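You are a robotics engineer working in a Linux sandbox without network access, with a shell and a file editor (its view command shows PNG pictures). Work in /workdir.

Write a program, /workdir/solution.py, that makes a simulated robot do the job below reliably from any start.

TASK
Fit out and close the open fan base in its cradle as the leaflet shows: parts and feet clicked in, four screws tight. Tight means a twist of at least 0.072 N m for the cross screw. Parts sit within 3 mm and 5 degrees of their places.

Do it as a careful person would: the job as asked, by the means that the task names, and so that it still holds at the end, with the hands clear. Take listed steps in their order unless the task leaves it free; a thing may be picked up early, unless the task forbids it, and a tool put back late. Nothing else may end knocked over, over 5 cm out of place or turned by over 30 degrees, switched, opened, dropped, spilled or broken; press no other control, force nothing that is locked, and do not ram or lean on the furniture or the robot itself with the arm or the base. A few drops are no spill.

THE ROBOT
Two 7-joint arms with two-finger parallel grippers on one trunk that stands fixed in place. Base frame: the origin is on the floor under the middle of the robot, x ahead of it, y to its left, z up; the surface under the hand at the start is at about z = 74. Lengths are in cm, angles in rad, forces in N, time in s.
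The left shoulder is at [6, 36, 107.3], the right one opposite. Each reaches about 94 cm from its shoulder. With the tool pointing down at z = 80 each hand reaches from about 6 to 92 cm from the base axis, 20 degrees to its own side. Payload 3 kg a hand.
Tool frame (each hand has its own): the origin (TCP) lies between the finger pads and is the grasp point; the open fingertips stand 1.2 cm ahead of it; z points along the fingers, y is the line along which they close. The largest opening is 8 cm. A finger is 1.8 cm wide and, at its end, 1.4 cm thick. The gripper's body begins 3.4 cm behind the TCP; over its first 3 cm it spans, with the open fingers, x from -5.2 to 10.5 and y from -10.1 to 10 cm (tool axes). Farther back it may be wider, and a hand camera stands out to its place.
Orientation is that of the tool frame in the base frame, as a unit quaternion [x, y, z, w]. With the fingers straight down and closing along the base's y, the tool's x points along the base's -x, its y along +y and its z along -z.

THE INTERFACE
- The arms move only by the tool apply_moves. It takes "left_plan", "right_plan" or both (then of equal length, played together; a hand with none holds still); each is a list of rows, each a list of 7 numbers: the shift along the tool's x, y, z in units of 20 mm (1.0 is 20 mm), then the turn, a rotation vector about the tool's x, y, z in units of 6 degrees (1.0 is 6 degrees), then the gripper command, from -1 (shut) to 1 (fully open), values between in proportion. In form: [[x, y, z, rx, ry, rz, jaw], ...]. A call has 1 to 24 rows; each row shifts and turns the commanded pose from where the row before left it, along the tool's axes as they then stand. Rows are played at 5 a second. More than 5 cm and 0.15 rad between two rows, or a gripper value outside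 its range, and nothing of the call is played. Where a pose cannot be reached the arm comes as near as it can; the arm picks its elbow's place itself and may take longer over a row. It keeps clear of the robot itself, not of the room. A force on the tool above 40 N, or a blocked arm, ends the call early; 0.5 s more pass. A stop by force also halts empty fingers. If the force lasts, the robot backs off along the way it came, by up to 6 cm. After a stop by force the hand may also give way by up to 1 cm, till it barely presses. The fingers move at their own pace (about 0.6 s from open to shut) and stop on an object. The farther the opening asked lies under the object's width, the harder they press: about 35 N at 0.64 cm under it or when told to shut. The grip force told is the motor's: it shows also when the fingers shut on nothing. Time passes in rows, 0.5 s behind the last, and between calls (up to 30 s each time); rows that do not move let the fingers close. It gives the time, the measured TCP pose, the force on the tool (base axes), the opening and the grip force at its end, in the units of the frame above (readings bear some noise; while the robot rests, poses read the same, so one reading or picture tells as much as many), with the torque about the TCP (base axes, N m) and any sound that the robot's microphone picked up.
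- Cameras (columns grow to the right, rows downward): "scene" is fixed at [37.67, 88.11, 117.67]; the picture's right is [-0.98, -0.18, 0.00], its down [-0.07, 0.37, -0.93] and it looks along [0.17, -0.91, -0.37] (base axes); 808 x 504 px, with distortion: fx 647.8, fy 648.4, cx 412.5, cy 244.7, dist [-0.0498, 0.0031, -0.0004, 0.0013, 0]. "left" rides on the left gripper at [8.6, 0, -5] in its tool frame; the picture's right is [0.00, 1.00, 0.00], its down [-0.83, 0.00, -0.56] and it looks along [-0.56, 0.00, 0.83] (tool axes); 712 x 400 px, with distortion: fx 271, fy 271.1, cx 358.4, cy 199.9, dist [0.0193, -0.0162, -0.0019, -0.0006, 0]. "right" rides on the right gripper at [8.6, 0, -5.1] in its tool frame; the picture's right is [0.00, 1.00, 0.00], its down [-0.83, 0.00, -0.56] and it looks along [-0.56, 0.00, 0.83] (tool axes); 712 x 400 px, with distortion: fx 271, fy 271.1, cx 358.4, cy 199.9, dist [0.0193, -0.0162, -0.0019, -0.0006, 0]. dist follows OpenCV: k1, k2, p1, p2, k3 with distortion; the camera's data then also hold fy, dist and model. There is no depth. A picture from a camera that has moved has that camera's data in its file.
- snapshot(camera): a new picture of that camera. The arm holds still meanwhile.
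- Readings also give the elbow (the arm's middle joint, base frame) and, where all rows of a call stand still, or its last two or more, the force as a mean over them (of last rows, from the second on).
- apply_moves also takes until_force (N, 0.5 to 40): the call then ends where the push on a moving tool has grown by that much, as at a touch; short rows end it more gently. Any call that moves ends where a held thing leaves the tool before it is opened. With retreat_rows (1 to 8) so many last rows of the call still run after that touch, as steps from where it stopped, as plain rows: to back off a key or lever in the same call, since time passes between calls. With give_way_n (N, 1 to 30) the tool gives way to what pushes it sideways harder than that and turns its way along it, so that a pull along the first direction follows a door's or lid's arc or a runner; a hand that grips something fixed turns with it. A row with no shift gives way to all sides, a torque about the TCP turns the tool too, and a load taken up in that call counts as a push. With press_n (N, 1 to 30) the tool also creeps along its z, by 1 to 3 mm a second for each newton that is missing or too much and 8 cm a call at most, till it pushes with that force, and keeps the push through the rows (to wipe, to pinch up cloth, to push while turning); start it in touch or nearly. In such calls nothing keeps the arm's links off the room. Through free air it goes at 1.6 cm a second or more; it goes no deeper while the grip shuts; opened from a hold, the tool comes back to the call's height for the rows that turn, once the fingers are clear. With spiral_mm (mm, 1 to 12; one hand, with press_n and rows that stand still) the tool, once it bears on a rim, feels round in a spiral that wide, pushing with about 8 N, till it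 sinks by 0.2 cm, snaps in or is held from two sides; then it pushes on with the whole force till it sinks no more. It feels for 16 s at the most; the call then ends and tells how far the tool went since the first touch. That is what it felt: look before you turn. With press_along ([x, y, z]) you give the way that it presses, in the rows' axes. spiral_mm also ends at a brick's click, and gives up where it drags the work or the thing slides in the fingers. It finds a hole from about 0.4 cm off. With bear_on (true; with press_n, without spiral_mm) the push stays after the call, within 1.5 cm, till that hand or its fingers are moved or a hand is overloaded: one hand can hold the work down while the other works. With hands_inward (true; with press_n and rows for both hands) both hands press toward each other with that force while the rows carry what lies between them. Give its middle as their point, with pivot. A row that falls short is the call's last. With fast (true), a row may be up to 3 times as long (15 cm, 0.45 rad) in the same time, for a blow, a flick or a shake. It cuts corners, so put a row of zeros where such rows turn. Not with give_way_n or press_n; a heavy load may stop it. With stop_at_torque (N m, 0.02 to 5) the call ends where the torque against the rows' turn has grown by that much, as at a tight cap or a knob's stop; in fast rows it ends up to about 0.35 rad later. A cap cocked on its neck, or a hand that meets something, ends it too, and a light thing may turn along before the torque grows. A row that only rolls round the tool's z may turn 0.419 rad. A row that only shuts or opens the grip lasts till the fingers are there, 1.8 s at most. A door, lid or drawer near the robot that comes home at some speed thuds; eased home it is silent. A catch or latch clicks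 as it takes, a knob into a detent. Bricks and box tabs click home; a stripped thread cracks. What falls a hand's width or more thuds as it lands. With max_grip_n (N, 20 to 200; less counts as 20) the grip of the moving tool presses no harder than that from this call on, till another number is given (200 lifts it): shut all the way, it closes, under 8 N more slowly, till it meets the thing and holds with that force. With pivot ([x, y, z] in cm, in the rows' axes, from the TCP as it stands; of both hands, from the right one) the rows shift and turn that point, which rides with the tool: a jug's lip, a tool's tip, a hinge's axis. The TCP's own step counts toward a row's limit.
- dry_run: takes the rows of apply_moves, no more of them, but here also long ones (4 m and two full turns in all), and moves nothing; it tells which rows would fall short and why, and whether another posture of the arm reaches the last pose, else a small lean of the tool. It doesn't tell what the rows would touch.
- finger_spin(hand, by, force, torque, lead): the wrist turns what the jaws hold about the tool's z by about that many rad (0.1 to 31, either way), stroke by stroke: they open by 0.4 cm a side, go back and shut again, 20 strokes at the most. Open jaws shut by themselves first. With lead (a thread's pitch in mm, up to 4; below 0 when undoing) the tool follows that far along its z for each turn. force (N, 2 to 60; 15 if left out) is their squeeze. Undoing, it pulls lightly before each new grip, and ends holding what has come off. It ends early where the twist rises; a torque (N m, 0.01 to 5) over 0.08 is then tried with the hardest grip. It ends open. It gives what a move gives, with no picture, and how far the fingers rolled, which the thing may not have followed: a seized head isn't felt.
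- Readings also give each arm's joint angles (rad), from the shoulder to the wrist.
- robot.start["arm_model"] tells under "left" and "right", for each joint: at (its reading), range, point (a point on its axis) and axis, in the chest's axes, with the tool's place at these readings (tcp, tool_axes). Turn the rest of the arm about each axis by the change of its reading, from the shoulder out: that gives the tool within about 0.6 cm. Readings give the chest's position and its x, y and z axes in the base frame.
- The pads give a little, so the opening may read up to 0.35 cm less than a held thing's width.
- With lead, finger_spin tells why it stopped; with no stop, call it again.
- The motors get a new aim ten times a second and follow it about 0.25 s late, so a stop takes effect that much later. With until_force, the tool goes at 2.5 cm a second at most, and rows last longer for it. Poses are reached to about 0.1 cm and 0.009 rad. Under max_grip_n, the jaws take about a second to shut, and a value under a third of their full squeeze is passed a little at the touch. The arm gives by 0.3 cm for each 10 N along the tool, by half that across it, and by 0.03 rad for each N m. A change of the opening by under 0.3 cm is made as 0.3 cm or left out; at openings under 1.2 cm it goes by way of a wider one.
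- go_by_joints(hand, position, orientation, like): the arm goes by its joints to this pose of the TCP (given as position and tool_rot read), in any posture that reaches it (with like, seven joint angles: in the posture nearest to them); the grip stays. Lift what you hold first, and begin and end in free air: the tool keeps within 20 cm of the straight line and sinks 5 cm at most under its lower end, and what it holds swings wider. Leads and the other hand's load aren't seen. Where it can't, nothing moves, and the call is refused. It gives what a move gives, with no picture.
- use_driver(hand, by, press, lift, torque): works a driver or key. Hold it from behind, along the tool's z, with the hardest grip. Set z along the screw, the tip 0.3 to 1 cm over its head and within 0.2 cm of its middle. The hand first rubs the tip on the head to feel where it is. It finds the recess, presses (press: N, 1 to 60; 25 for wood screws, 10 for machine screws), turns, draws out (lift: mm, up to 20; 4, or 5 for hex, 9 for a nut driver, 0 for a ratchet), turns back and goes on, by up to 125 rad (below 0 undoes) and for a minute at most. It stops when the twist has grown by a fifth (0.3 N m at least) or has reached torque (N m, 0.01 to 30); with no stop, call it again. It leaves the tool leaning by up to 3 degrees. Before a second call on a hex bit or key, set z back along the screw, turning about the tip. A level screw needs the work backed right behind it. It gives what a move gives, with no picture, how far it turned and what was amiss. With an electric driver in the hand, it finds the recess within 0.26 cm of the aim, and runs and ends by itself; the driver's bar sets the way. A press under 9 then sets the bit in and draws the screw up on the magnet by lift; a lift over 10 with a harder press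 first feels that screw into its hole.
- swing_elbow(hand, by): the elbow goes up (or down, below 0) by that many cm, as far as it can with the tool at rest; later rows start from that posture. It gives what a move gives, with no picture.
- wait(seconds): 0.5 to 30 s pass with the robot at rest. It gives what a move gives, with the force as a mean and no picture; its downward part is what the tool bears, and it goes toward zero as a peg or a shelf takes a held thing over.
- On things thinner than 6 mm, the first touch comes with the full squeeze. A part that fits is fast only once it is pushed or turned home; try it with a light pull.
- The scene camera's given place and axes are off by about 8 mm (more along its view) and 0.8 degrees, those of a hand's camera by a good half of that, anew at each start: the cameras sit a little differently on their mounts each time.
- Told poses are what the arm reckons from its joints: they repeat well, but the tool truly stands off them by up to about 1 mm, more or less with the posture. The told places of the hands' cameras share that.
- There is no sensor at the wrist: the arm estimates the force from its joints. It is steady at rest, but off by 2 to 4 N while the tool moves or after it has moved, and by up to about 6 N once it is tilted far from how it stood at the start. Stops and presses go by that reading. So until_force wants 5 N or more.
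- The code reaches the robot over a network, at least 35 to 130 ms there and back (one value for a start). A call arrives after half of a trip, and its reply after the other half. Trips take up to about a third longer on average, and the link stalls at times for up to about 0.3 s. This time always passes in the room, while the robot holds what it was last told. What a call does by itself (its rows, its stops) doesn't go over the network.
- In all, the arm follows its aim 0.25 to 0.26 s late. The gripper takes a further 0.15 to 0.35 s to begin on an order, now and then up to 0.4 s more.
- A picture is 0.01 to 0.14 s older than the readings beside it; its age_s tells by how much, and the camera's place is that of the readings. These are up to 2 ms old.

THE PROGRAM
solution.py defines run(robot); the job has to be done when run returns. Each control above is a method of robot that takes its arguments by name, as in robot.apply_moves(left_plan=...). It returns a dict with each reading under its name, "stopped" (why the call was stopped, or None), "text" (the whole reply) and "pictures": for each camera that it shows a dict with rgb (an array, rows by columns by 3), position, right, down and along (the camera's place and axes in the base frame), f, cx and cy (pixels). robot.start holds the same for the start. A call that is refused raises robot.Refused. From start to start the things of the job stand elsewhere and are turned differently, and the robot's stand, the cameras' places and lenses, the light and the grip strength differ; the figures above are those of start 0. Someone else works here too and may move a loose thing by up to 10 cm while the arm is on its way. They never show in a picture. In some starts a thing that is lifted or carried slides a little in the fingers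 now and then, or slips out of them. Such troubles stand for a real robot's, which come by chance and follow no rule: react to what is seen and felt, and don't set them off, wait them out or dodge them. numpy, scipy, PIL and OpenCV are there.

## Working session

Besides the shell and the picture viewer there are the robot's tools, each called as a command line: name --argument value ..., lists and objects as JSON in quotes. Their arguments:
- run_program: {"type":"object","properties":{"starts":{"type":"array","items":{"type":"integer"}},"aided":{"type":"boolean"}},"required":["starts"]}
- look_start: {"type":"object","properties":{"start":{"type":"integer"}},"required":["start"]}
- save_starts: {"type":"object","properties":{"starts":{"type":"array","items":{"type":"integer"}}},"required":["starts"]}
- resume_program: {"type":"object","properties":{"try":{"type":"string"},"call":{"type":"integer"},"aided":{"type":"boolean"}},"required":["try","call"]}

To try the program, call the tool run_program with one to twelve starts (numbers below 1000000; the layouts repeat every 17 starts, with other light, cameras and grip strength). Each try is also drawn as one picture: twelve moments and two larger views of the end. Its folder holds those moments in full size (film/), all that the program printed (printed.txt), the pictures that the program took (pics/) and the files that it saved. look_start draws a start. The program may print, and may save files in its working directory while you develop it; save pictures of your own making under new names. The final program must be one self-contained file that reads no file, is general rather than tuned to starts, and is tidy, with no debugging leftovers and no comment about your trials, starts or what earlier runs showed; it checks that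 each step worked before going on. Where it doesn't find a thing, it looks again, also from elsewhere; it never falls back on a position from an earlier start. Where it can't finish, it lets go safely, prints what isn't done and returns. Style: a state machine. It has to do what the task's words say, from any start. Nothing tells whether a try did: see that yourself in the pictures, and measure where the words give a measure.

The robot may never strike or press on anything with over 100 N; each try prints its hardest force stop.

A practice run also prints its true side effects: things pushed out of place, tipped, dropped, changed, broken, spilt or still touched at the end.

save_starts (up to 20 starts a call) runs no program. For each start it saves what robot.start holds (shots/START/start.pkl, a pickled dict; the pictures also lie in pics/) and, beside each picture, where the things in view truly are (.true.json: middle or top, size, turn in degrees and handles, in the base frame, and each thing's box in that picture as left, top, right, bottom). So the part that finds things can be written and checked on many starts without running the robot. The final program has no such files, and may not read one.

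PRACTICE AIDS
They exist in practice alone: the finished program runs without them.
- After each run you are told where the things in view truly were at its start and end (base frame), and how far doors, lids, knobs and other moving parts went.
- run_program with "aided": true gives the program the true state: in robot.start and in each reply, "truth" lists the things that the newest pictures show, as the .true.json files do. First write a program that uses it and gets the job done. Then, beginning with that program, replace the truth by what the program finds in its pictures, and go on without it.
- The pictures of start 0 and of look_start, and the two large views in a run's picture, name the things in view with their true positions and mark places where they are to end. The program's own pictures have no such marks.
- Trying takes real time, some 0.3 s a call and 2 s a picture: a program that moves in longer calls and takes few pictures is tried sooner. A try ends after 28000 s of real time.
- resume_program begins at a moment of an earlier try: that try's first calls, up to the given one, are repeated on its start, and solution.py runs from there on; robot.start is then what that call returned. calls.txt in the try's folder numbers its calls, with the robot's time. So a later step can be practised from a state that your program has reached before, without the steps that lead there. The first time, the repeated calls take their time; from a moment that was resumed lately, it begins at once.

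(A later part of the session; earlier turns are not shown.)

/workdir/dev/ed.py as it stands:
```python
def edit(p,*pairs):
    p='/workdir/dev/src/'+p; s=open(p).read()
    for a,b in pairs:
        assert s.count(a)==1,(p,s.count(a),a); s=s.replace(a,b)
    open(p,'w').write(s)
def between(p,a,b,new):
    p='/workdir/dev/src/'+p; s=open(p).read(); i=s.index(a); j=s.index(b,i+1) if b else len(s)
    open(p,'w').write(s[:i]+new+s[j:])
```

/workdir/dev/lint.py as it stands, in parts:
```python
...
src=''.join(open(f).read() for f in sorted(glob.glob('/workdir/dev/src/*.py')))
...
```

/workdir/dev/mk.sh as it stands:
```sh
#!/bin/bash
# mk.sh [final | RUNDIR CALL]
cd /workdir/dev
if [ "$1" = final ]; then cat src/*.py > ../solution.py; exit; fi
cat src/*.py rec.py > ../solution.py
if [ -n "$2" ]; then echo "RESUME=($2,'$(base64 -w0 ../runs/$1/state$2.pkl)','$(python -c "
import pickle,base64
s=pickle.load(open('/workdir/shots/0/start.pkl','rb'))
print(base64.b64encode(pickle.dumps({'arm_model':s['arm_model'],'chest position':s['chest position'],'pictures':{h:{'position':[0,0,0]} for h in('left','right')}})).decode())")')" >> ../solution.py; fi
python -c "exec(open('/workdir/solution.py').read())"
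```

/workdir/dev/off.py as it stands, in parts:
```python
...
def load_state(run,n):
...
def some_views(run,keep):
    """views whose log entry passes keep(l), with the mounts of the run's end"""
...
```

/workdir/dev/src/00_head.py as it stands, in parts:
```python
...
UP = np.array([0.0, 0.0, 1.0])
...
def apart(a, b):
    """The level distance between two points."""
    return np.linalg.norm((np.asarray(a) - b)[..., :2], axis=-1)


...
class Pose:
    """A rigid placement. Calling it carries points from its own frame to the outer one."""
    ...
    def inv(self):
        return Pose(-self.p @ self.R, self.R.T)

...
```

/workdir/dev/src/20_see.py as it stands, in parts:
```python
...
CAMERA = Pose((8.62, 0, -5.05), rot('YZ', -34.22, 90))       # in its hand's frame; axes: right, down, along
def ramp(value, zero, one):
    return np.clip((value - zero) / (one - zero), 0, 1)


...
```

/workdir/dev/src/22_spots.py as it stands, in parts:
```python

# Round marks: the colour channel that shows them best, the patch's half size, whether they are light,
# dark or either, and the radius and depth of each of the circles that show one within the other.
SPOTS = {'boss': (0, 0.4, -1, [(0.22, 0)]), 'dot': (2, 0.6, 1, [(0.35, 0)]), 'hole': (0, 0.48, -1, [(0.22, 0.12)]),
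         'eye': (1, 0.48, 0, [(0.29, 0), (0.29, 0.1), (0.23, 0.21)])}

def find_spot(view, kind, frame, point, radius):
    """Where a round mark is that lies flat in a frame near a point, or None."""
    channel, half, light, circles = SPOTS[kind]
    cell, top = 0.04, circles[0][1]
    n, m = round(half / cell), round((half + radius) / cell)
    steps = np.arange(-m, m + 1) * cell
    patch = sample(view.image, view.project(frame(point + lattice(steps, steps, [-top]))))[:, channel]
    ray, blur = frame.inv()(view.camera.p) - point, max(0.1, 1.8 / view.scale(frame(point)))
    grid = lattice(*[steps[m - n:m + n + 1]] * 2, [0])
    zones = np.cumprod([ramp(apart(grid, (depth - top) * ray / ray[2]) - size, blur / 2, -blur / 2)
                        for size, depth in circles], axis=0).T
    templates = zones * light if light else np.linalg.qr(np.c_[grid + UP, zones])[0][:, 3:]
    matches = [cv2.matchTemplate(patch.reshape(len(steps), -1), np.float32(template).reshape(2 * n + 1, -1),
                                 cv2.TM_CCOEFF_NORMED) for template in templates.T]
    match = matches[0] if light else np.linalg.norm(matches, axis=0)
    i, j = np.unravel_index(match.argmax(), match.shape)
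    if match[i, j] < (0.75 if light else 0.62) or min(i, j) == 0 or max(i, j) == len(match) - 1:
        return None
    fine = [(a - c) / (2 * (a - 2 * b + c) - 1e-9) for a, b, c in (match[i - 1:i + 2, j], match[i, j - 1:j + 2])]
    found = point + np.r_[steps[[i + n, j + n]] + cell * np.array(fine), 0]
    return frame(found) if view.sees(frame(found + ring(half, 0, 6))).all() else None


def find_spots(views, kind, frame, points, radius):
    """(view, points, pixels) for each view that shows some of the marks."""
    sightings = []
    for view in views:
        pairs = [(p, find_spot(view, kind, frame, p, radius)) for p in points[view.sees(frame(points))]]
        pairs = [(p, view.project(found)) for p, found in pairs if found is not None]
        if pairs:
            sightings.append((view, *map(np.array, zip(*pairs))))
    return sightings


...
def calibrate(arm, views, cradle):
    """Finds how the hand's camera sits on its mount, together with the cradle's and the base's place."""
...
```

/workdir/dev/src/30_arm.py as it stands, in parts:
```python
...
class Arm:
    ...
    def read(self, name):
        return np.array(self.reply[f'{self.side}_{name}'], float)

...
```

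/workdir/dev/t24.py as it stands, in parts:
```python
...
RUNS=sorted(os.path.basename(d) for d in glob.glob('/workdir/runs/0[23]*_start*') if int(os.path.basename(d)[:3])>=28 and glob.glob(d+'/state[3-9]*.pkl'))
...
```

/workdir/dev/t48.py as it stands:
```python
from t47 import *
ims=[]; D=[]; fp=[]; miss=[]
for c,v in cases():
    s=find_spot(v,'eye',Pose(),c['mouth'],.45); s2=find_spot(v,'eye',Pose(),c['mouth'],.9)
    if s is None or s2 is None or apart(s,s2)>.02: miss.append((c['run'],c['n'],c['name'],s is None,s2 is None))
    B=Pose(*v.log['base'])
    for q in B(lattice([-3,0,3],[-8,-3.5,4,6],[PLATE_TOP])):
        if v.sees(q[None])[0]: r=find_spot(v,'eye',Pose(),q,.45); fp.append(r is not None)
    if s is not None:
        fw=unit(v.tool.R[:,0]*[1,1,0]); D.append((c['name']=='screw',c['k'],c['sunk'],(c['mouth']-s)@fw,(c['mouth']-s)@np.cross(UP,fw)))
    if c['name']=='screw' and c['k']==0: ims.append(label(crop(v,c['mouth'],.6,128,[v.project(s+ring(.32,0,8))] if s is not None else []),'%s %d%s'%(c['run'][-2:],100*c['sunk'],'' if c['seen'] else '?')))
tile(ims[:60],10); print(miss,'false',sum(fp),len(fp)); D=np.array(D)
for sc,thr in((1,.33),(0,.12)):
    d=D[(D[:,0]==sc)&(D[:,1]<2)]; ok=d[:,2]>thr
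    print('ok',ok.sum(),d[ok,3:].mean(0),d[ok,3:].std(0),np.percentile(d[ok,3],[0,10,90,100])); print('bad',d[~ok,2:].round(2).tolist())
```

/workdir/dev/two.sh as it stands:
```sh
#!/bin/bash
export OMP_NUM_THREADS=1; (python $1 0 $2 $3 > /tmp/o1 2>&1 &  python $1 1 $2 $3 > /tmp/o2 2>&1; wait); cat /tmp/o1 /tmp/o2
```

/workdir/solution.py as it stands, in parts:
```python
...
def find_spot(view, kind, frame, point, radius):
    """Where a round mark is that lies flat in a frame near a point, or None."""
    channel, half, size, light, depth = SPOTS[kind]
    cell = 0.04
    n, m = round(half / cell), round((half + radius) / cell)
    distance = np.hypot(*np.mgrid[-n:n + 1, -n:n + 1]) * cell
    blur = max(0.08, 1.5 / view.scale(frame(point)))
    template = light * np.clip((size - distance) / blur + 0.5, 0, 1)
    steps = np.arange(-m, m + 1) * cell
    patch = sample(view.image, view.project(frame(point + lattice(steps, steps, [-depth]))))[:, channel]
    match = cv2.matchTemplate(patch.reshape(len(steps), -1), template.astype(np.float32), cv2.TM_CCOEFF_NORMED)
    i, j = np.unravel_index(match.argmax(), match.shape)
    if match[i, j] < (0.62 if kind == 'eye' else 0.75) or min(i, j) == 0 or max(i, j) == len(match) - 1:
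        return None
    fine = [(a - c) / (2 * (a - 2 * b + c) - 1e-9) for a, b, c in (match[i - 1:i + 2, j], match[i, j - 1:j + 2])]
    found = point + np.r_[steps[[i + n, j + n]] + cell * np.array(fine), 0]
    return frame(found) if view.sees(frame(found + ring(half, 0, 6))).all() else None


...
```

View /tmp/a.png

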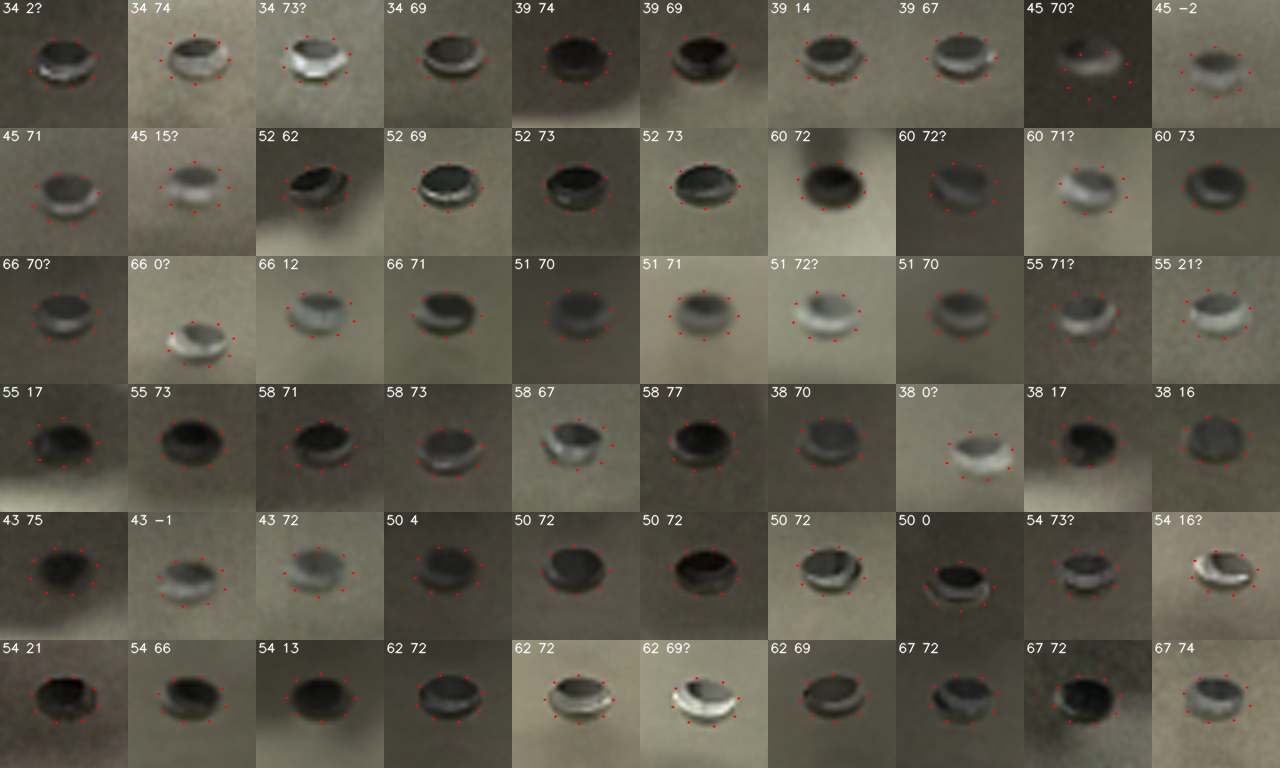

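```bash
cd /workdir/dev; python - <<'E'
import sys; sys.path.insert(0,'/workdir/dev')
from ed import *
edit('22_spots.py',("""whether they are light,
# dark or either, and the radius and depth of each of the circles that show one within the other.""","""whether their middle
# is light or dark, and the radius and depth of each of the circles that show one within the other."""),
("(1, 0.48, 0, [","(1, 0.48, -1, ["),
("""                        for size, depth in circles], axis=0).T
    templates = zones * light if light else np.linalg.qr(np.c_[grid + UP, zones])[0][:, 3:]
""","""                        for size, depth in circles], axis=0)[::-1]
    templates = np.linalg.qr(np.c_[grid + UP, zones.T])[0].T[3:]
"""),
("for template in templates.T]","for template in templates]"),
("    match = matches[0] if light else np.linalg.norm(matches, axis=0)\n","    match = np.linalg.norm(matches, axis=0) * ramp(light * np.sign(templates[0] @ zones[0]) * matches[0], -0.3, 0)\n"),
("(0.75 if light else 0.62)","(0.62 if kind == 'eye' else 0.75)"))
E
sed -i "s/if c\['name'\]=='screw' and c\['k'\]==0:/if (c['name']=='foot' or c['run'][-2:]=='45') and c['k']<2:/" t48.py; timeout 400 python t48.py; cat t37.py
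```

```text
[('033_start53', 803, 'foot', True, True)] false 11 1409
ok 64 [-0.05  0.  ] [0.04 0.02] [-0.11 -0.08 -0.02  0.13]
bad [[0.02, 0.0, -0.01], [0.01, -0.01, 0.02], [0.14, -0.05, -0.01], [-0.02, 0.1, -0.01], [0.15, -0.06, 0.02], [-0.0, 0.33, 0.08], [0.12, -0.08, 0.01], [0.12, -0.09, 0.02], [0.21, -0.07, 0.0], [-0.01, 0.02, -0.06], [0.17, -0.08, -0.01], [-0.0, 0.1, 0.18], [0.23, -0.05, -0.01], [0.17, -0.07, 0.0], [0.04, -0.02, -0.0], [0.16, -0.09, 0.0], [-0.01, 0.09, 0.0], [-0.02, 0.14, 0.0], [0.04, -0.07, -0.0], [-0.11, -0.08, 0.01], [-0.0, 0.14, -0.0], [0.16, -0.05, 0.08], [0.16, -0.04, 0.07], [0.21, -0.05, 0.01], [0.13, -0.06, 0.0], [0.13, -0.09, 0.01], [0.18, -0.06, -0.0], [-0.0, -0.06, -0.02]]
ok 39 [-0.04  0.  ] [0.03 0.  ] [-0.16 -0.06 -0.02 -0.02]
bad [[-0.0, -0.04, -0.0], [-0.02, -0.04, 0.0], [0.12, -0.02, 0.0], [0.07, -0.06, -0.0], [0.02, -0.15, 0.0], [0.04, -0.15, 0.0], [0.08, -0.05, -0.0], [0.01, -0.11, -0.0], [0.01, -0.05, 0.0], [0.07, -0.04, -0.0], [-0.03, -0.02, 0.0], [0.05, -0.17, 0.0], [0.08, -0.05, -0.01], [0.01, -0.16, 0.0]]
# survey of all shapes over recorded first tours
from t24 import *
seen=set()
R=[r for r in RUNS[::-1] if not(int(r.split('start')[-1])%17 in seen or seen.add(int(r.split('start')[-1])%17))]
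for run in R[int(sys.argv[1])::2]:
    J,V=first_tour(run); s=int(run.split('start')[-1])%17; T=np.array([t['centre'] for t in things(s) if t['name']=='cross screw'])
    true=J.things; J.things=[]; S=Survey(V,J.cradle,J.ground([]),None,HOLDER_TOP); out=[]
    for sh,n in STOCK.items():
        F=S.find(sh,n,J.support(sh),J.others(),list(J.round_marks()) if sh is SCREW else [])
        P=T if sh is SCREW else np.array([t.pose.p for t in true if t.shape is sh]+[[0,0,0]])
        ok=[apart(P,x.pose.p).min()<1 for x in F]
        out.append(sh.name[:2]+' '+' '.join('%s%02d'%('' if o else 'x',100*x.score) for x,o in list(zip(F,ok))[:max([n]+[i+1 for i,o in enumerate(ok) if o])])+('' if sum(ok)==n else ' MISS'))
        J.things+=[x for x,o in zip(F,ok) if o]
    print(run[1:3]+run[9:],'|'.join(out),flush=True)
```

View /tmp/a.png

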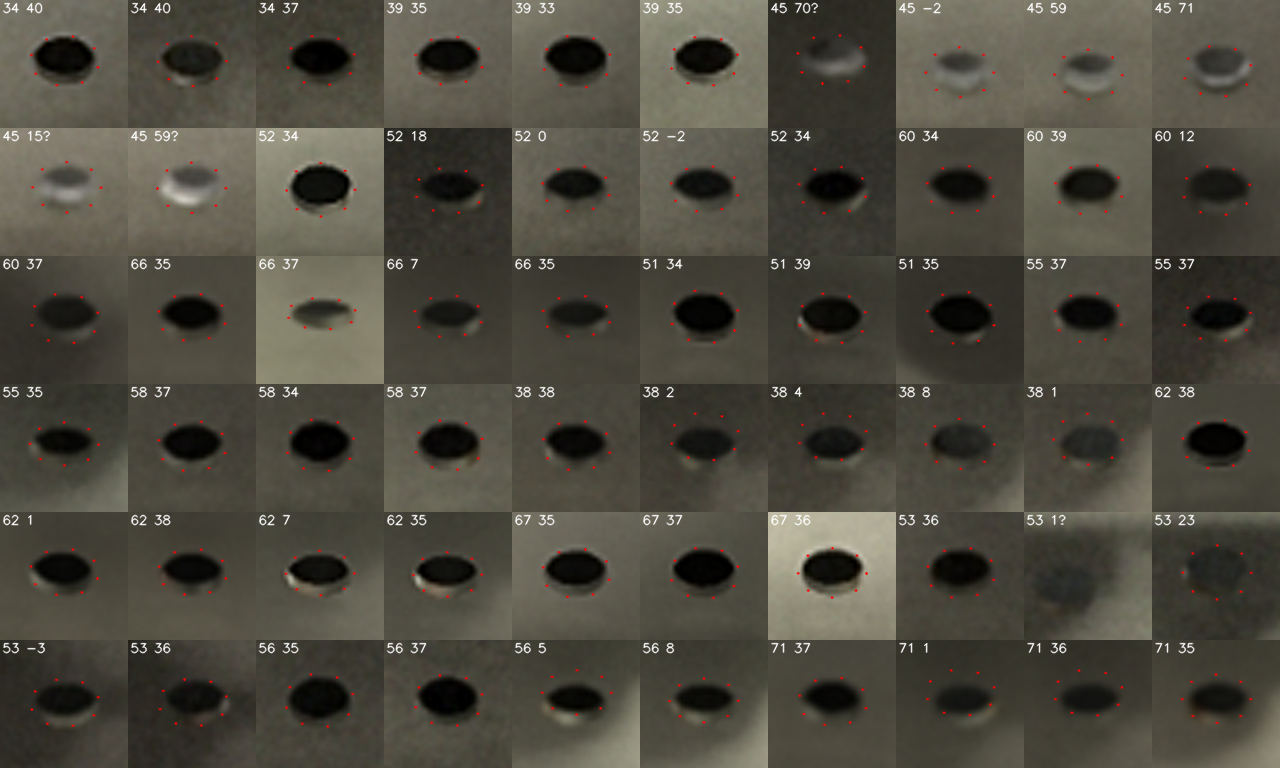

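```bash
cd /workdir/dev; python - <<'E'
import sys; sys.path.insert(0,'/workdir/dev')
from ed import *
edit('22_spots.py',("""[-top]))))[:, channel]
""","""[-top]))))[:, channel]
    patch = patch.reshape(len(steps), -1)
    if kind == 'eye':
        patch = patch - cv2.medianBlur(np.uint8(np.clip(patch, 0, 255)), 27)      # the plate mirrors the room
"""),
("""    matches = [cv2.matchTemplate(patch.reshape(len(steps), -1), np.float32(template).reshape(2 * n + 1, -1),
                                 cv2.TM_CCOEFF_NORMED) for template in templates]
""","""    matches = [cv2.matchTemplate(patch, np.float32(t).reshape(2 * n + 1, -1), cv2.TM_CCOEFF_NORMED) for t in templates]
"""))
E
timeout 400 python t48.py
```

```text
[('031_start45', 374, 'screw', False, False), ('032_start52', 263, 'screw', False, True), ('033_start53', 448, 'screw', False, True)] false 41 1409
ok 64 [-0.04  0.  ] [0.04 0.02] [-0.11 -0.07 -0.01  0.13]
bad [[0.02, 0.0, -0.01], [0.01, -0.01, 0.02], [0.14, -0.05, -0.01], [-0.02, 0.1, -0.01], [0.15, -0.07, 0.02], [-0.0, 0.33, 0.08], [0.12, -0.07, 0.0], [0.12, -0.09, 0.01], [0.21, -0.07, 0.0], [-0.01, 0.02, -0.07], [0.17, -0.02, 0.01], [-0.0, 0.1, 0.18], [0.23, -0.05, -0.01], [0.17, -0.02, 0.01], [0.04, -0.0, 0.01], [0.16, -0.07, 0.01], [-0.01, 0.09, 0.0], [-0.02, 0.14, 0.0], [0.04, -0.05, 0.01], [-0.11, -0.07, 0.02], [-0.0, 0.14, 0.0], [0.16, -0.05, 0.08], [0.16, -0.04, 0.07], [0.21, -0.07, 0.02], [0.13, -0.07, 0.01], [0.13, -0.05, 0.01], [0.18, -0.03, 0.0], [-0.0, -0.05, 0.01]]
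ok 39 [-0.03  0.  ] [0.02 0.01] [-0.12 -0.05 -0.01 -0.  ]
bad [[-0.0, -0.05, -0.01], [-0.02, -0.05, -0.01], [0.12, -0.03, 0.04], [0.07, -0.03, -0.0], [0.02, -0.01, 0.01], [0.04, -0.02, 0.0], [0.08, -0.03, -0.01], [0.01, -0.01, 0.01], [0.01, -0.04, -0.01], [0.07, -0.03, 0.0], [0.01, -0.34, 0.08], [-0.03, -0.01, 0.01], [0.05, -0.01, 0.01], [0.08, -0.02, 0.01], [0.01, -0.0, 0.01]]
```

View /tmp/a.png

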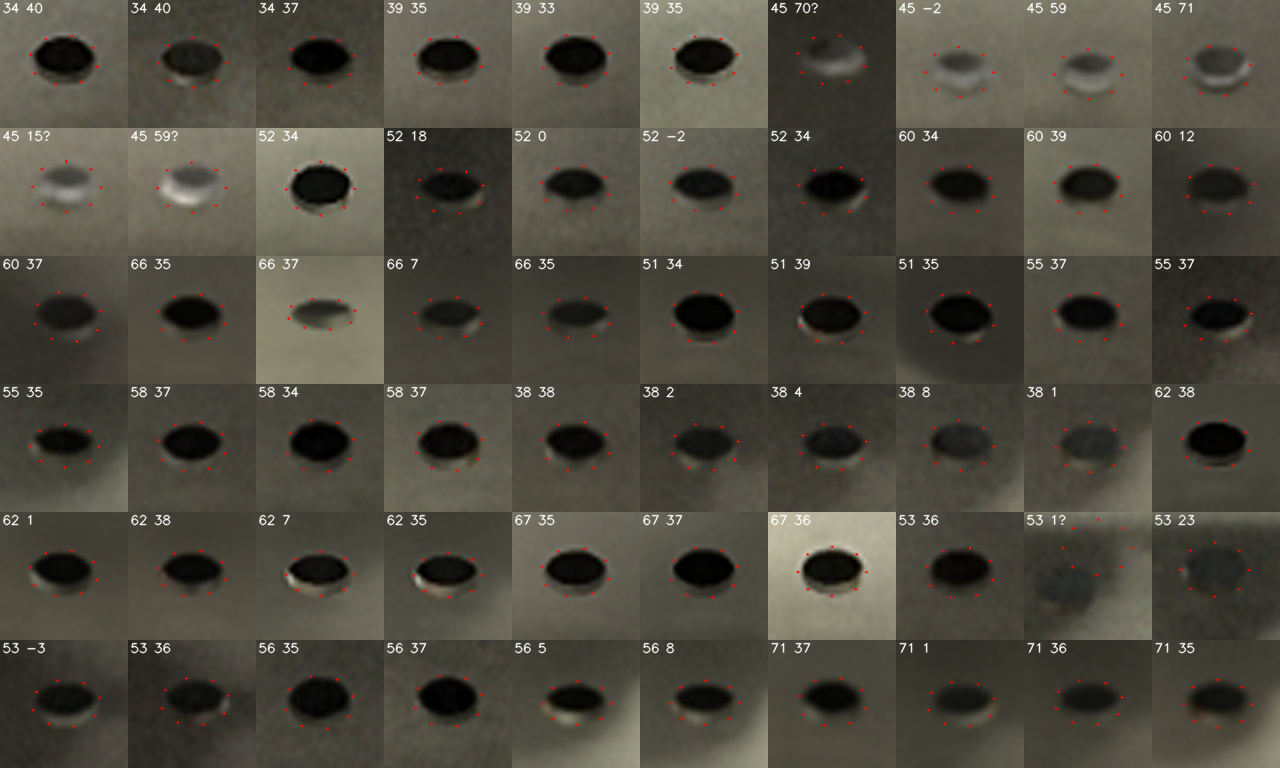

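```bash
cd /workdir/dev; for t in 0.70 0.75; do sed -i -E "s/\(0\.[0-9]+ if kind == 'eye'/($t if kind == 'eye'/" src/22_spots.py; timeout 400 python t48.py | head -1; done; cat t24.py | head -20
```

```text
[('031_start45', 374, 'screw', False, False), ('032_start52', 263, 'screw', False, True), ('033_start53', 448, 'screw', False, True), ('033_start53', 803, 'foot', True, True)] false 12 1409
[('031_start45', 374, 'screw', False, False), ('032_start52', 263, 'screw', True, True), ('033_start53', 448, 'screw', False, True), ('033_start53', 803, 'foot', True, True), ('033_start53', 813, 'foot', True, True)] false 8 1409
# screw survey over all recorded first tours
import sys; sys.path.insert(0,'/workdir/dev')
from off import *
def first_tour(run):
    ns=sorted(int(os.path.basename(f)[5:-4]) for f in glob.glob(f'/workdir/runs/{run}/state*.pkl'))
    J=load_state(run,[n for n in ns if n>20][0])
    d=f'/workdir/runs/{run}'; L=pickle.load(open(d+'/views.pkl','rb'))
    fs=[f for f in sorted(glob.glob(d+'/pics/*.png'),key=lambda f:int(os.path.basename(f).split('_')[0])) if not os.path.basename(f).startswith('000') and 'scene' not in f]
    V=[]
    for l,f in list(zip(L,fs))[:14]:
        a=J.arms[l['side']=='right']; a.reply=l['reply']; v=View(load_pic(f),a); v.n=l['n']
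        if l['tag'][0]=='tour': V.append(v)
    return J,[v.in_frame(v.arm.cradle@J.cradle.inv()) for v in V]
RUNS=sorted(os.path.basename(d) for d in glob.glob('/workdir/runs/0[23]*_start*') if int(os.path.basename(d)[:3])>=28 and glob.glob(d+'/state[3-9]*.pkl'))
if __name__=='__main__':
  for run in RUNS[int(sys.argv[1])::2]:
    J,V=first_tour(run); s=int(run.split('start')[-1])%17
    T=np.array([t['centre'] for t in things(s) if t['name']=='cross screw'])
    J.things=[t for t in J.things if t.shape is not SCREW]
    S=Survey(V,J.cradle,J.ground([]),None)
```

```bash
cd /workdir/dev; sed -i -E "s/\(0\.[0-9]+ if kind == 'eye'/(0.7 if kind == 'eye'/" src/22_spots.py; cat > t50.py <<'E'
from t24 import *
import off
new=off.find_spot; src=open('/tmp/22_old.py').read(); G=dict(off.__dict__); exec(src[:src.index('def find_spots')],G); old=G['find_spot']
for run in [r for r in RUNS if r>'031'][int(sys.argv[1])::2]:
    J=load_state(run,2); V=some_views(run,lambda l:l['tag'][0]=='tour' and l['n']<45); out=[]
    for side in('left','right'):
        W=[v for v in V.values() if v.arm.side==side][:6]; a=W[0].arm; r=[]
        for f in(old,new):
            off.find_spot=f; a.mount=Pose(); c,b,good=calibrate(a,W,J.cradle); r.append((good,(CAMERA@a.mount).inv()([0,0,2]),b.p))
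        out.append('%d>%d %.3f %.3f'%(r[0][0],r[1][0],np.linalg.norm(r[0][1]-r[1][1]),apart(r[0][2],r[1][2])))
    print(run,out)
E
ulimit -v 3000000; timeout 500 ./two.sh t50.py; python lint.py; ./mk.sh
```

```text
031_start34 ['60>60 0.000 0.000', '64>64 0.005 0.001']
031_start39 ['56>56 0.000 0.000', '59>59 0.001 0.000']
031_start45 ['55>55 0.000 0.000', '67>67 0.000 0.000']
032_start52 ['56>56 0.000 0.000', '61>61 0.000 0.001']
032_start60 ['61>61 0.000 0.000', '67>67 0.000 0.000']
032_start66 ['56>56 0.000 0.000', '66>66 0.000 0.000']
033_start51 ['61>61 0.000 0.000', '66>65 0.000 0.000']
033_start55 ['57>57 0.000 0.000', '66>66 0.000 0.000']
033_start58 ['56>56 0.000 0.000', '65>65 0.000 0.000']
031_start38 ['61>61 0.000 0.000', '67>67 0.000 0.000']
031_start43 ['56>56 0.000 0.000', '63>63 0.000 0.000']
031_start50 ['60>60 0.000 0.000', '60>60 0.001 0.000']
032_start54 ['59>59 0.000 0.000', '61>61 0.000 0.000']
032_start62 ['58>58 0.000 0.000', '63>63 0.000 0.000']
032_start67 ['57>57 0.000 0.000', '63>63 0.000 0.000']
033_start53 ['55>55 0.001 0.000', '65>65 0.000 0.000']
033_start56 ['57>57 0.000 0.000', '64>64 0.000 0.000']
033_start71 ['56>56 0.000 0.000', '63>63 0.000 0.000']
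2014 lines; long: []
```

run_program --starts '[57,59,61,63,65,69]'

```text
start 57: the program ran to its end; ended at 1486 s after 949 calls; force stops 0; side effects: none; picture: runs/034_start57/film.png
truly, at the start (base frame, cm): hanger plate middle [77.2, -6.4, 74.6], turned -89.0 degrees; run capacitor middle [50.7, 8.7, 74.9], turned -28.0 degrees; speed switch middle [61.7, 9.9, 75.0], turned 40.0 degrees; terminal block middle [73.0, 13.5, 74.9], turned 4.0 degrees; cross screw middle [50.8, -24.5, 74.8], turned 108.0 degrees; cross screw middle [47.1, -18.1, 74.8], turned -104.0 degrees; cross screw middle [69.8, -15.8, 74.8], turned -147.0 degrees; cross screw middle [45.5, -13.8, 74.8], turned -144.0 degrees; rubber foot middle [47.6, -3.6, 75.0], turned 5.0 degrees; rubber foot middle [44.7, -0.2, 75.0], turned -109.0 degrees; rubber foot middle [77.0, -15.4, 75.1], turned 60.0 degrees; solder tube middle [61.0, 32.4, 87.2], turned -90.0 degrees; fuse tube middle [61.0, 39.2, 86.2], turned -90.0 degrees; round capacitor middle [61.0, 46.0, 86.9], turned -90.0 degrees; open fan base middle [59.0, -9.0, 77.5], turned -90.0 degrees; felt ring middle [52.5, -51.5, 74.7], turned -90.0 degrees
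truly, at the end (base frame, cm): hanger plate middle [59.0, -9.2, 80.3], turned -91.0 degrees; run capacitor middle [59.0, -3.8, 77.9], turned -92.0 degrees; speed switch middle [58.9, -9.5, 78.1], turned 88.0 degrees; terminal block middle [58.8, -15.1, 78.0], turned -92.0 degrees; cross screw middle [56.6, 1.1, 79.4], turned 55.0 degrees; cross screw middle [60.7, -18.5, 79.4], turned 137.0 degrees; cross screw middle [56.7, -18.4, 79.4], turned 158.0 degrees; cross screw middle [61.6, 1.0, 79.4], turned 154.0 degrees; rubber foot middle [62.4, -14.7, 80.3], turned 23.0 degrees; rubber foot middle [55.2, -14.6, 80.3], turned -109.0 degrees; rubber foot middle [59.2, -0.9, 80.3], turned 26.0 degrees; checked towel middle [41.1, 59.5, 83.6], its own corners [[27.0, 41.7, 83.6], [55.0, 41.8, 83.6], [54.3, 77.2, 83.6], [27.4, 77.4, 83.6]], 99% lying open; oil bottle middle [61.0, 52.8, 89.0], turned -90.0 degrees; round capacitor middle [61.0, 46.0, 86.9], turned -90.0 degrees; copper wire reel middle [61.0, 59.1, 86.0], turned -90.0 degrees; fuse tube middle [61.0, 39.2, 86.2], turned -90.0 degrees
fit_part: the capacitor has moved
fit_part: the capacitor is not where it was
set_screw: the screw did not go into its hole
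Done: parts, plate and feet are in and the screws are tight.
END 11 ['tight', 'tight', 'tight', 'tight'] t 1485

start 59: the program ran to its end; ended at 1356 s after 799 calls; force stops 1, the hardest at 40 N; side effects: none; picture: runs/034_start59/film.png
truly, at the start (base frame, cm): hanger plate middle [81.6, -3.9, 74.6], turned -88.0 degrees; run capacitor middle [45.5, 19.7, 74.9], turned 77.0 degrees; speed switch middle [42.8, 5.2, 75.0], turned 90.0 degrees; terminal block middle [81.1, 22.1, 74.9], turned 2.0 degrees; cross screw middle [53.2, -9.5, 74.8], turned -134.0 degrees; cross screw middle [84.3, -4.1, 74.9], turned 137.0 degrees; cross screw middle [52.1, -22.8, 74.8], turned -166.0 degrees; cross screw middle [84.1, -18.9, 74.8], turned 144.0 degrees; rubber foot middle [49.7, -1.2, 75.0], turned 170.0 degrees; rubber foot middle [48.9, -9.1, 75.0], turned 144.0 degrees; rubber foot middle [74.5, -18.5, 75.0], turned 135.0 degrees; solder tube middle [66.0, 37.4, 87.2], turned -90.0 degrees; fuse tube middle [66.0, 44.2, 86.2], turned -90.0 degrees; felt ring middle [57.5, -46.5, 74.7], turned -90.0 degrees; red screwdriver middle [70.0, -33.0, 75.5], turned 30.0 degrees; round capacitor middle [66.0, 51.0, 86.9], turned -90.0 degrees
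truly, at the end (base frame, cm): hanger plate middle [64.0, -4.2, 80.3], turned -92.0 degrees; run capacitor middle [64.2, 1.2, 77.9], turned -92.0 degrees; speed switch middle [64.0, -4.5, 78.1], turned 88.0 degrees; terminal block middle [63.8, -10.1, 78.0], turned -92.0 degrees; cross screw middle [61.7, -13.4, 79.4], turned -115.0 degrees; cross screw middle [61.8, 6.1, 79.4], turned 30.0 degrees; cross screw middle [65.7, -13.5, 79.4], turned 103.0 degrees; cross screw middle [66.8, 6.0, 79.4], turned 143.0 degrees; rubber foot middle [60.2, -9.5, 80.3], turned 154.0 degrees; rubber foot middle [67.4, -9.8, 80.3], turned 135.0 degrees; rubber foot middle [64.2, 4.1, 80.3], turned 132.0 degrees; checked towel middle [46.1, 64.5, 83.6], its own corners [[32.1, 46.6, 83.6], [60.0, 46.8, 83.6], [59.4, 82.2, 83.6], [32.4, 82.3, 83.6]], 99% lying open; felt ring middle [57.5, -46.5, 74.7], turned -90.0 degrees; studded end shield middle [60.0, -57.0, 78.1], turned -84.0 degrees; sleeve bush middle [63.5, -46.5, 74.7], turned -90.0 degrees
fit_part: the switch is not where it was
Done: parts, plate and feet are in and the screws are tight.
END 11 ['tight', 'tight', 'tight', 'tight'] t 1355

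start 61: the program ran to its end; ended at 1429 s after 830 calls; force stops 0; side effects: none; picture: runs/034_start61/film.png
truly, at the start (base frame, cm): hanger plate middle [77.2, 1.0, 74.6], turned -88.0 degrees; run capacitor middle [64.3, 23.0, 74.9], turned -106.0 degrees; speed switch middle [77.8, 18.8, 75.0], turned -48.0 degrees; terminal block middle [82.1, 27.3, 74.9], turned -168.0 degrees; cross screw middle [47.5, 2.1, 74.8], turned 180.0 degrees; cross screw middle [69.2, -15.9, 74.8], turned -40.0 degrees; cross screw middle [68.8, -21.1, 74.8], turned 133.0 degrees; cross screw middle [69.7, 11.4, 74.8], turned 108.0 degrees; rubber foot middle [75.2, -8.9, 75.1], turned 73.0 degrees; rubber foot middle [49.1, -10.0, 75.0], turned -145.0 degrees; rubber foot middle [46.8, -17.9, 75.0], turned -27.0 degrees; red screwdriver middle [64.7, -27.0, 75.5], turned -1.0 degrees; sleeve bush middle [58.5, -41.5, 74.7], turned -90.0 degrees; felt ring middle [52.5, -41.5, 74.7], turned -90.0 degrees; shaft spacer middle [64.5, -41.5, 74.6], turned -90.0 degrees; black bush cover middle [71.0, -41.5, 75.0], turned 90.0 degrees
truly, at the end (base frame, cm): hanger plate middle [58.9, 1.1, 80.3], turned -92.0 degrees; cross screw middle [61.8, 11.1, 79.4], turned -91.0 degrees; cross screw middle [56.7, -8.3, 79.4], turned -25.0 degrees; cross screw middle [60.7, -8.4, 79.4], turned 33.0 degrees; cross screw middle [56.8, 11.2, 79.4], turned 31.0 degrees; rubber foot middle [55.1, -4.2, 80.3], turned 65.0 degrees; rubber foot middle [59.2, 9.4, 80.3], turned -147.0 degrees; rubber foot middle [62.3, -4.5, 80.3], turned -14.0 degrees; fuse tube middle [61.0, 49.2, 86.2], turned -90.0 degrees; solder tube middle [61.0, 42.4, 87.2], turned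 -90.0 degrees; round capacitor middle [61.0, 56.0, 86.9], turned -90.0 degrees; studded end shield middle [55.0, -52.0, 78.1], turned -84.0 degrees; felt ring middle [52.5, -41.5, 74.7], turned -90.0 degrees; sleeve bush middle [58.5, -41.5, 74.7], turned -90.0 degrees; shaft spacer middle [64.5, -41.5, 74.6], turned -90.0 degrees; wound stator middle [67.5, -52.0, 75.9], turned -95.0 degrees
set_screw: the screw has moved
set_screw: the screw is not where it was
Done: parts, plate and feet are in and the screws are tight.
END 11 ['tight', 'tight', 'tight', 'tight'] t 1428

start 63: the program ran to its end; ended at 1636 s after 999 calls; force stops 1, the hardest at 40 N; side effects: none; picture: runs/034_start63/film.png
truly, at the start (base frame, cm): hanger plate middle [77.2, -4.0, 74.6], turned -88.0 degrees; run capacitor middle [51.4, 13.6, 74.9], turned 24.0 degrees; speed switch middle [46.2, 2.5, 75.0], turned -126.0 degrees; terminal block middle [79.9, 14.8, 74.9], turned -163.0 degrees; cross screw middle [68.4, -12.5, 74.8], turned 21.0 degrees; cross screw middle [69.7, 5.0, 74.8], turned -135.0 degrees; cross screw middle [43.3, -2.2, 74.8], turned -157.0 degrees; cross screw middle [43.4, -17.1, 74.8], turned 133.0 degrees; rubber foot middle [77.8, -4.6, 76.3], turned -148.0 degrees; rubber foot middle [70.8, -9.1, 75.0], turned 176.0 degrees; rubber foot middle [76.6, -24.0, 75.0], turned -130.0 degrees; red screwdriver middle [60.0, -37.9, 75.5], turned -13.0 degrees; sleeve bush middle [58.5, -46.5, 74.7], turned -90.0 degrees; shaft spacer middle [64.5, -46.5, 74.6], turned -90.0 degrees; felt ring middle [52.5, -46.5, 74.7], turned -90.0 degrees; black bush cover middle [71.0, -46.5, 75.0], turned 90.0 degrees
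truly, at the end (base frame, cm): hanger plate middle [59.1, -3.9, 80.3], turned -90.0 degrees; cross screw middle [61.1, -13.3, 79.4], turned 120.0 degrees; cross screw middle [61.5, 6.2, 79.4], turned -171.0 degrees; cross screw middle [57.1, -13.3, 79.4], turned 158.0 degrees; cross screw middle [56.5, 6.2, 79.4], turned 24.0 degrees; rubber foot middle [55.5, -9.4, 80.3], turned -143.0 degrees; rubber foot middle [59.1, 4.4, 80.3], turned -30.0 degrees; rubber foot middle [62.7, -9.4, 80.3], turned -83.0 degrees; felt ring middle [52.5, -46.5, 74.7], turned -90.0 degrees; studded end shield middle [55.0, -57.0, 78.1], turned -84.0 degrees; sleeve bush middle [58.5, -46.5, 74.7], turned -90.0 degrees; red screwdriver middle [60.2, -37.4, 75.5], turned -13.0 degrees; shaft spacer middle [64.5, -46.5, 74.6], turned -90.0 degrees; wound stator middle [67.5, -57.0, 75.9], turned -95.0 degrees
set_screw: the screw slipped from the fingers
set_screw: the fingers met something on their way to the screw
set_screw: the fingers met something on their way to the screw
set_screw: the fingers met something on their way to the screw
fit_foot: the foot slipped from the fingers
Done: parts, plate and feet are in and the screws are tight.
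END 11 ['tight', 'tight', 'tight', 'tight'] t 1635

start 65: the program ran to its end; ended at 1807 s after 1158 calls; force stops 0; side effects: none; picture: runs/034_start65/film.png
truly, at the start (base frame, cm): hanger plate middle [77.2, 1.0, 74.6], turned -88.0 degrees; run capacitor middle [43.2, 4.0, 74.9], turned -126.0 degrees; speed switch middle [71.0, 22.3, 75.0], turned 174.0 degrees; terminal block middle [63.5, 28.0, 74.9], turned -180.0 degrees; cross screw middle [48.4, 9.5, 74.8], turned -80.0 degrees; cross screw middle [75.1, -21.6, 74.8], turned 124.0 degrees; cross screw middle [79.2, -5.1, 74.9], turned 79.0 degrees; cross screw middle [44.0, -14.3, 74.8], turned -24.0 degrees; rubber foot middle [73.8, -8.6, 75.1], turned 57.0 degrees; rubber foot middle [68.9, -17.0, 75.0], turned -72.0 degrees; rubber foot middle [69.7, -22.1, 75.0], turned 49.0 degrees; solder tube middle [61.0, 42.4, 87.2], turned -90.0 degrees; fuse tube middle [61.0, 49.2, 86.2], turned -90.0 degrees; red screwdriver middle [62.6, -31.6, 75.5], turned -20.0 degrees; round capacitor middle [61.0, 56.0, 86.9], turned -90.0 degrees; sleeve bush middle [58.5, -41.5, 74.7], turned -90.0 degrees
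truly, at the end (base frame, cm): hanger plate middle [59.0, 1.2, 80.3], turned -91.0 degrees; run capacitor middle [59.1, 6.4, 77.9], turned -91.0 degrees; speed switch middle [59.0, 0.7, 78.1], turned 89.0 degrees; terminal block middle [58.9, -4.9, 78.0], turned 89.0 degrees; cross screw middle [61.7, 11.2, 79.4], turned -133.0 degrees; cross screw middle [56.8, -8.2, 79.4], turned 76.0 degrees; cross screw middle [56.7, 11.3, 79.4], turned 37.0 degrees; cross screw middle [60.8, -8.3, 79.4], turned -117.0 degrees; rubber foot middle [62.5, -4.4, 80.3], turned 73.0 degrees; rubber foot middle [59.2, 9.5, 80.3], turned -71.0 degrees; rubber foot middle [55.3, -4.2, 80.3], turned -124.0 degrees; checked towel middle [41.1, 69.5, 83.6], its own corners [[27.1, 51.6, 83.6], [55.0, 51.8, 83.6], [54.4, 87.2, 83.6], [27.4, 87.3, 83.6]], 99% lying open; studded end shield middle [55.0, -52.0, 78.1], turned -84.0 degrees; felt ring middle [52.5, -41.5, 74.7], turned -90.0 degrees; sleeve bush middle [58.5, -41.5, 74.7], turned -90.0 degrees; shaft spacer middle [64.5, -41.5, 74.6], turned -90.0 degrees
tighten: the screwdriver did not get a screw tight
fit_foot: the foot did not go into its hole
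fit_foot: the foot did not go into its hole
Done: parts, plate and feet are in and the screws are tight.
END 11 ['tight', 'tight', 'tight', 'tight'] t 1806

start 69: the program ran to its end; ended at 1399 s after 890 calls; force stops 0; side effects: none; picture: runs/034_start69/film.png
truly, at the start (base frame, cm): hanger plate middle [76.7, -7.1, 74.6], turned -91.0 degrees; run capacitor middle [67.0, 9.9, 74.9], turned -90.0 degrees; speed switch middle [49.8, 14.7, 75.0], turned -2.0 degrees; terminal block middle [44.1, 6.5, 74.9], turned -25.0 degrees; cross screw middle [49.3, -1.3, 74.8], turned 40.0 degrees; cross screw middle [73.3, -26.0, 74.8], turned 65.0 degrees; cross screw middle [81.1, -5.2, 74.9], turned 117.0 degrees; cross screw middle [77.9, -0.8, 74.9], turned -123.0 degrees; rubber foot middle [71.2, -14.5, 75.0], turned -143.0 degrees; rubber foot middle [49.1, -18.1, 74.9], turned 90.0 degrees; rubber foot middle [43.9, -27.0, 75.0], turned -114.0 degrees; solder tube middle [61.0, 32.4, 87.2], turned -90.0 degrees; red screwdriver middle [62.1, -39.3, 75.5], turned 13.0 degrees; open fan base middle [59.0, -9.0, 77.5], turned -90.0 degrees; fuse tube middle [61.0, 39.2, 86.2], turned -90.0 degrees; felt ring middle [52.5, -51.5, 74.7], turned -90.0 degrees
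truly, at the end (base frame, cm): hanger plate middle [59.0, -9.1, 80.3], turned -90.0 degrees; cross screw middle [56.5, 1.0, 79.4], turned -4.0 degrees; cross screw middle [61.5, 1.0, 79.4], turned 29.0 degrees; cross screw middle [61.0, -18.5, 79.4], turned 121.0 degrees; cross screw middle [57.0, -18.5, 79.4], turned 171.0 degrees; rubber foot middle [55.4, -14.6, 80.3], turned 90.0 degrees; rubber foot middle [62.6, -14.6, 80.3], turned 163.0 degrees; rubber foot middle [59.0, -0.8, 80.3], turned -125.0 degrees; felt ring middle [52.5, -51.5, 74.7], turned -90.0 degrees; studded end shield middle [55.0, -62.0, 78.1], turned -84.0 degrees; sleeve bush middle [58.5, -51.5, 74.7], turned -90.0 degrees; red screwdriver middle [62.3, -39.0, 75.5], turned 13.0 degrees; shaft spacer middle [64.5, -51.5, 74.6], turned -90.0 degrees
Done: parts, plate and feet are in and the screws are tight.
END 11 ['tight', 'tight', 'tight', 'tight'] t 1398
```

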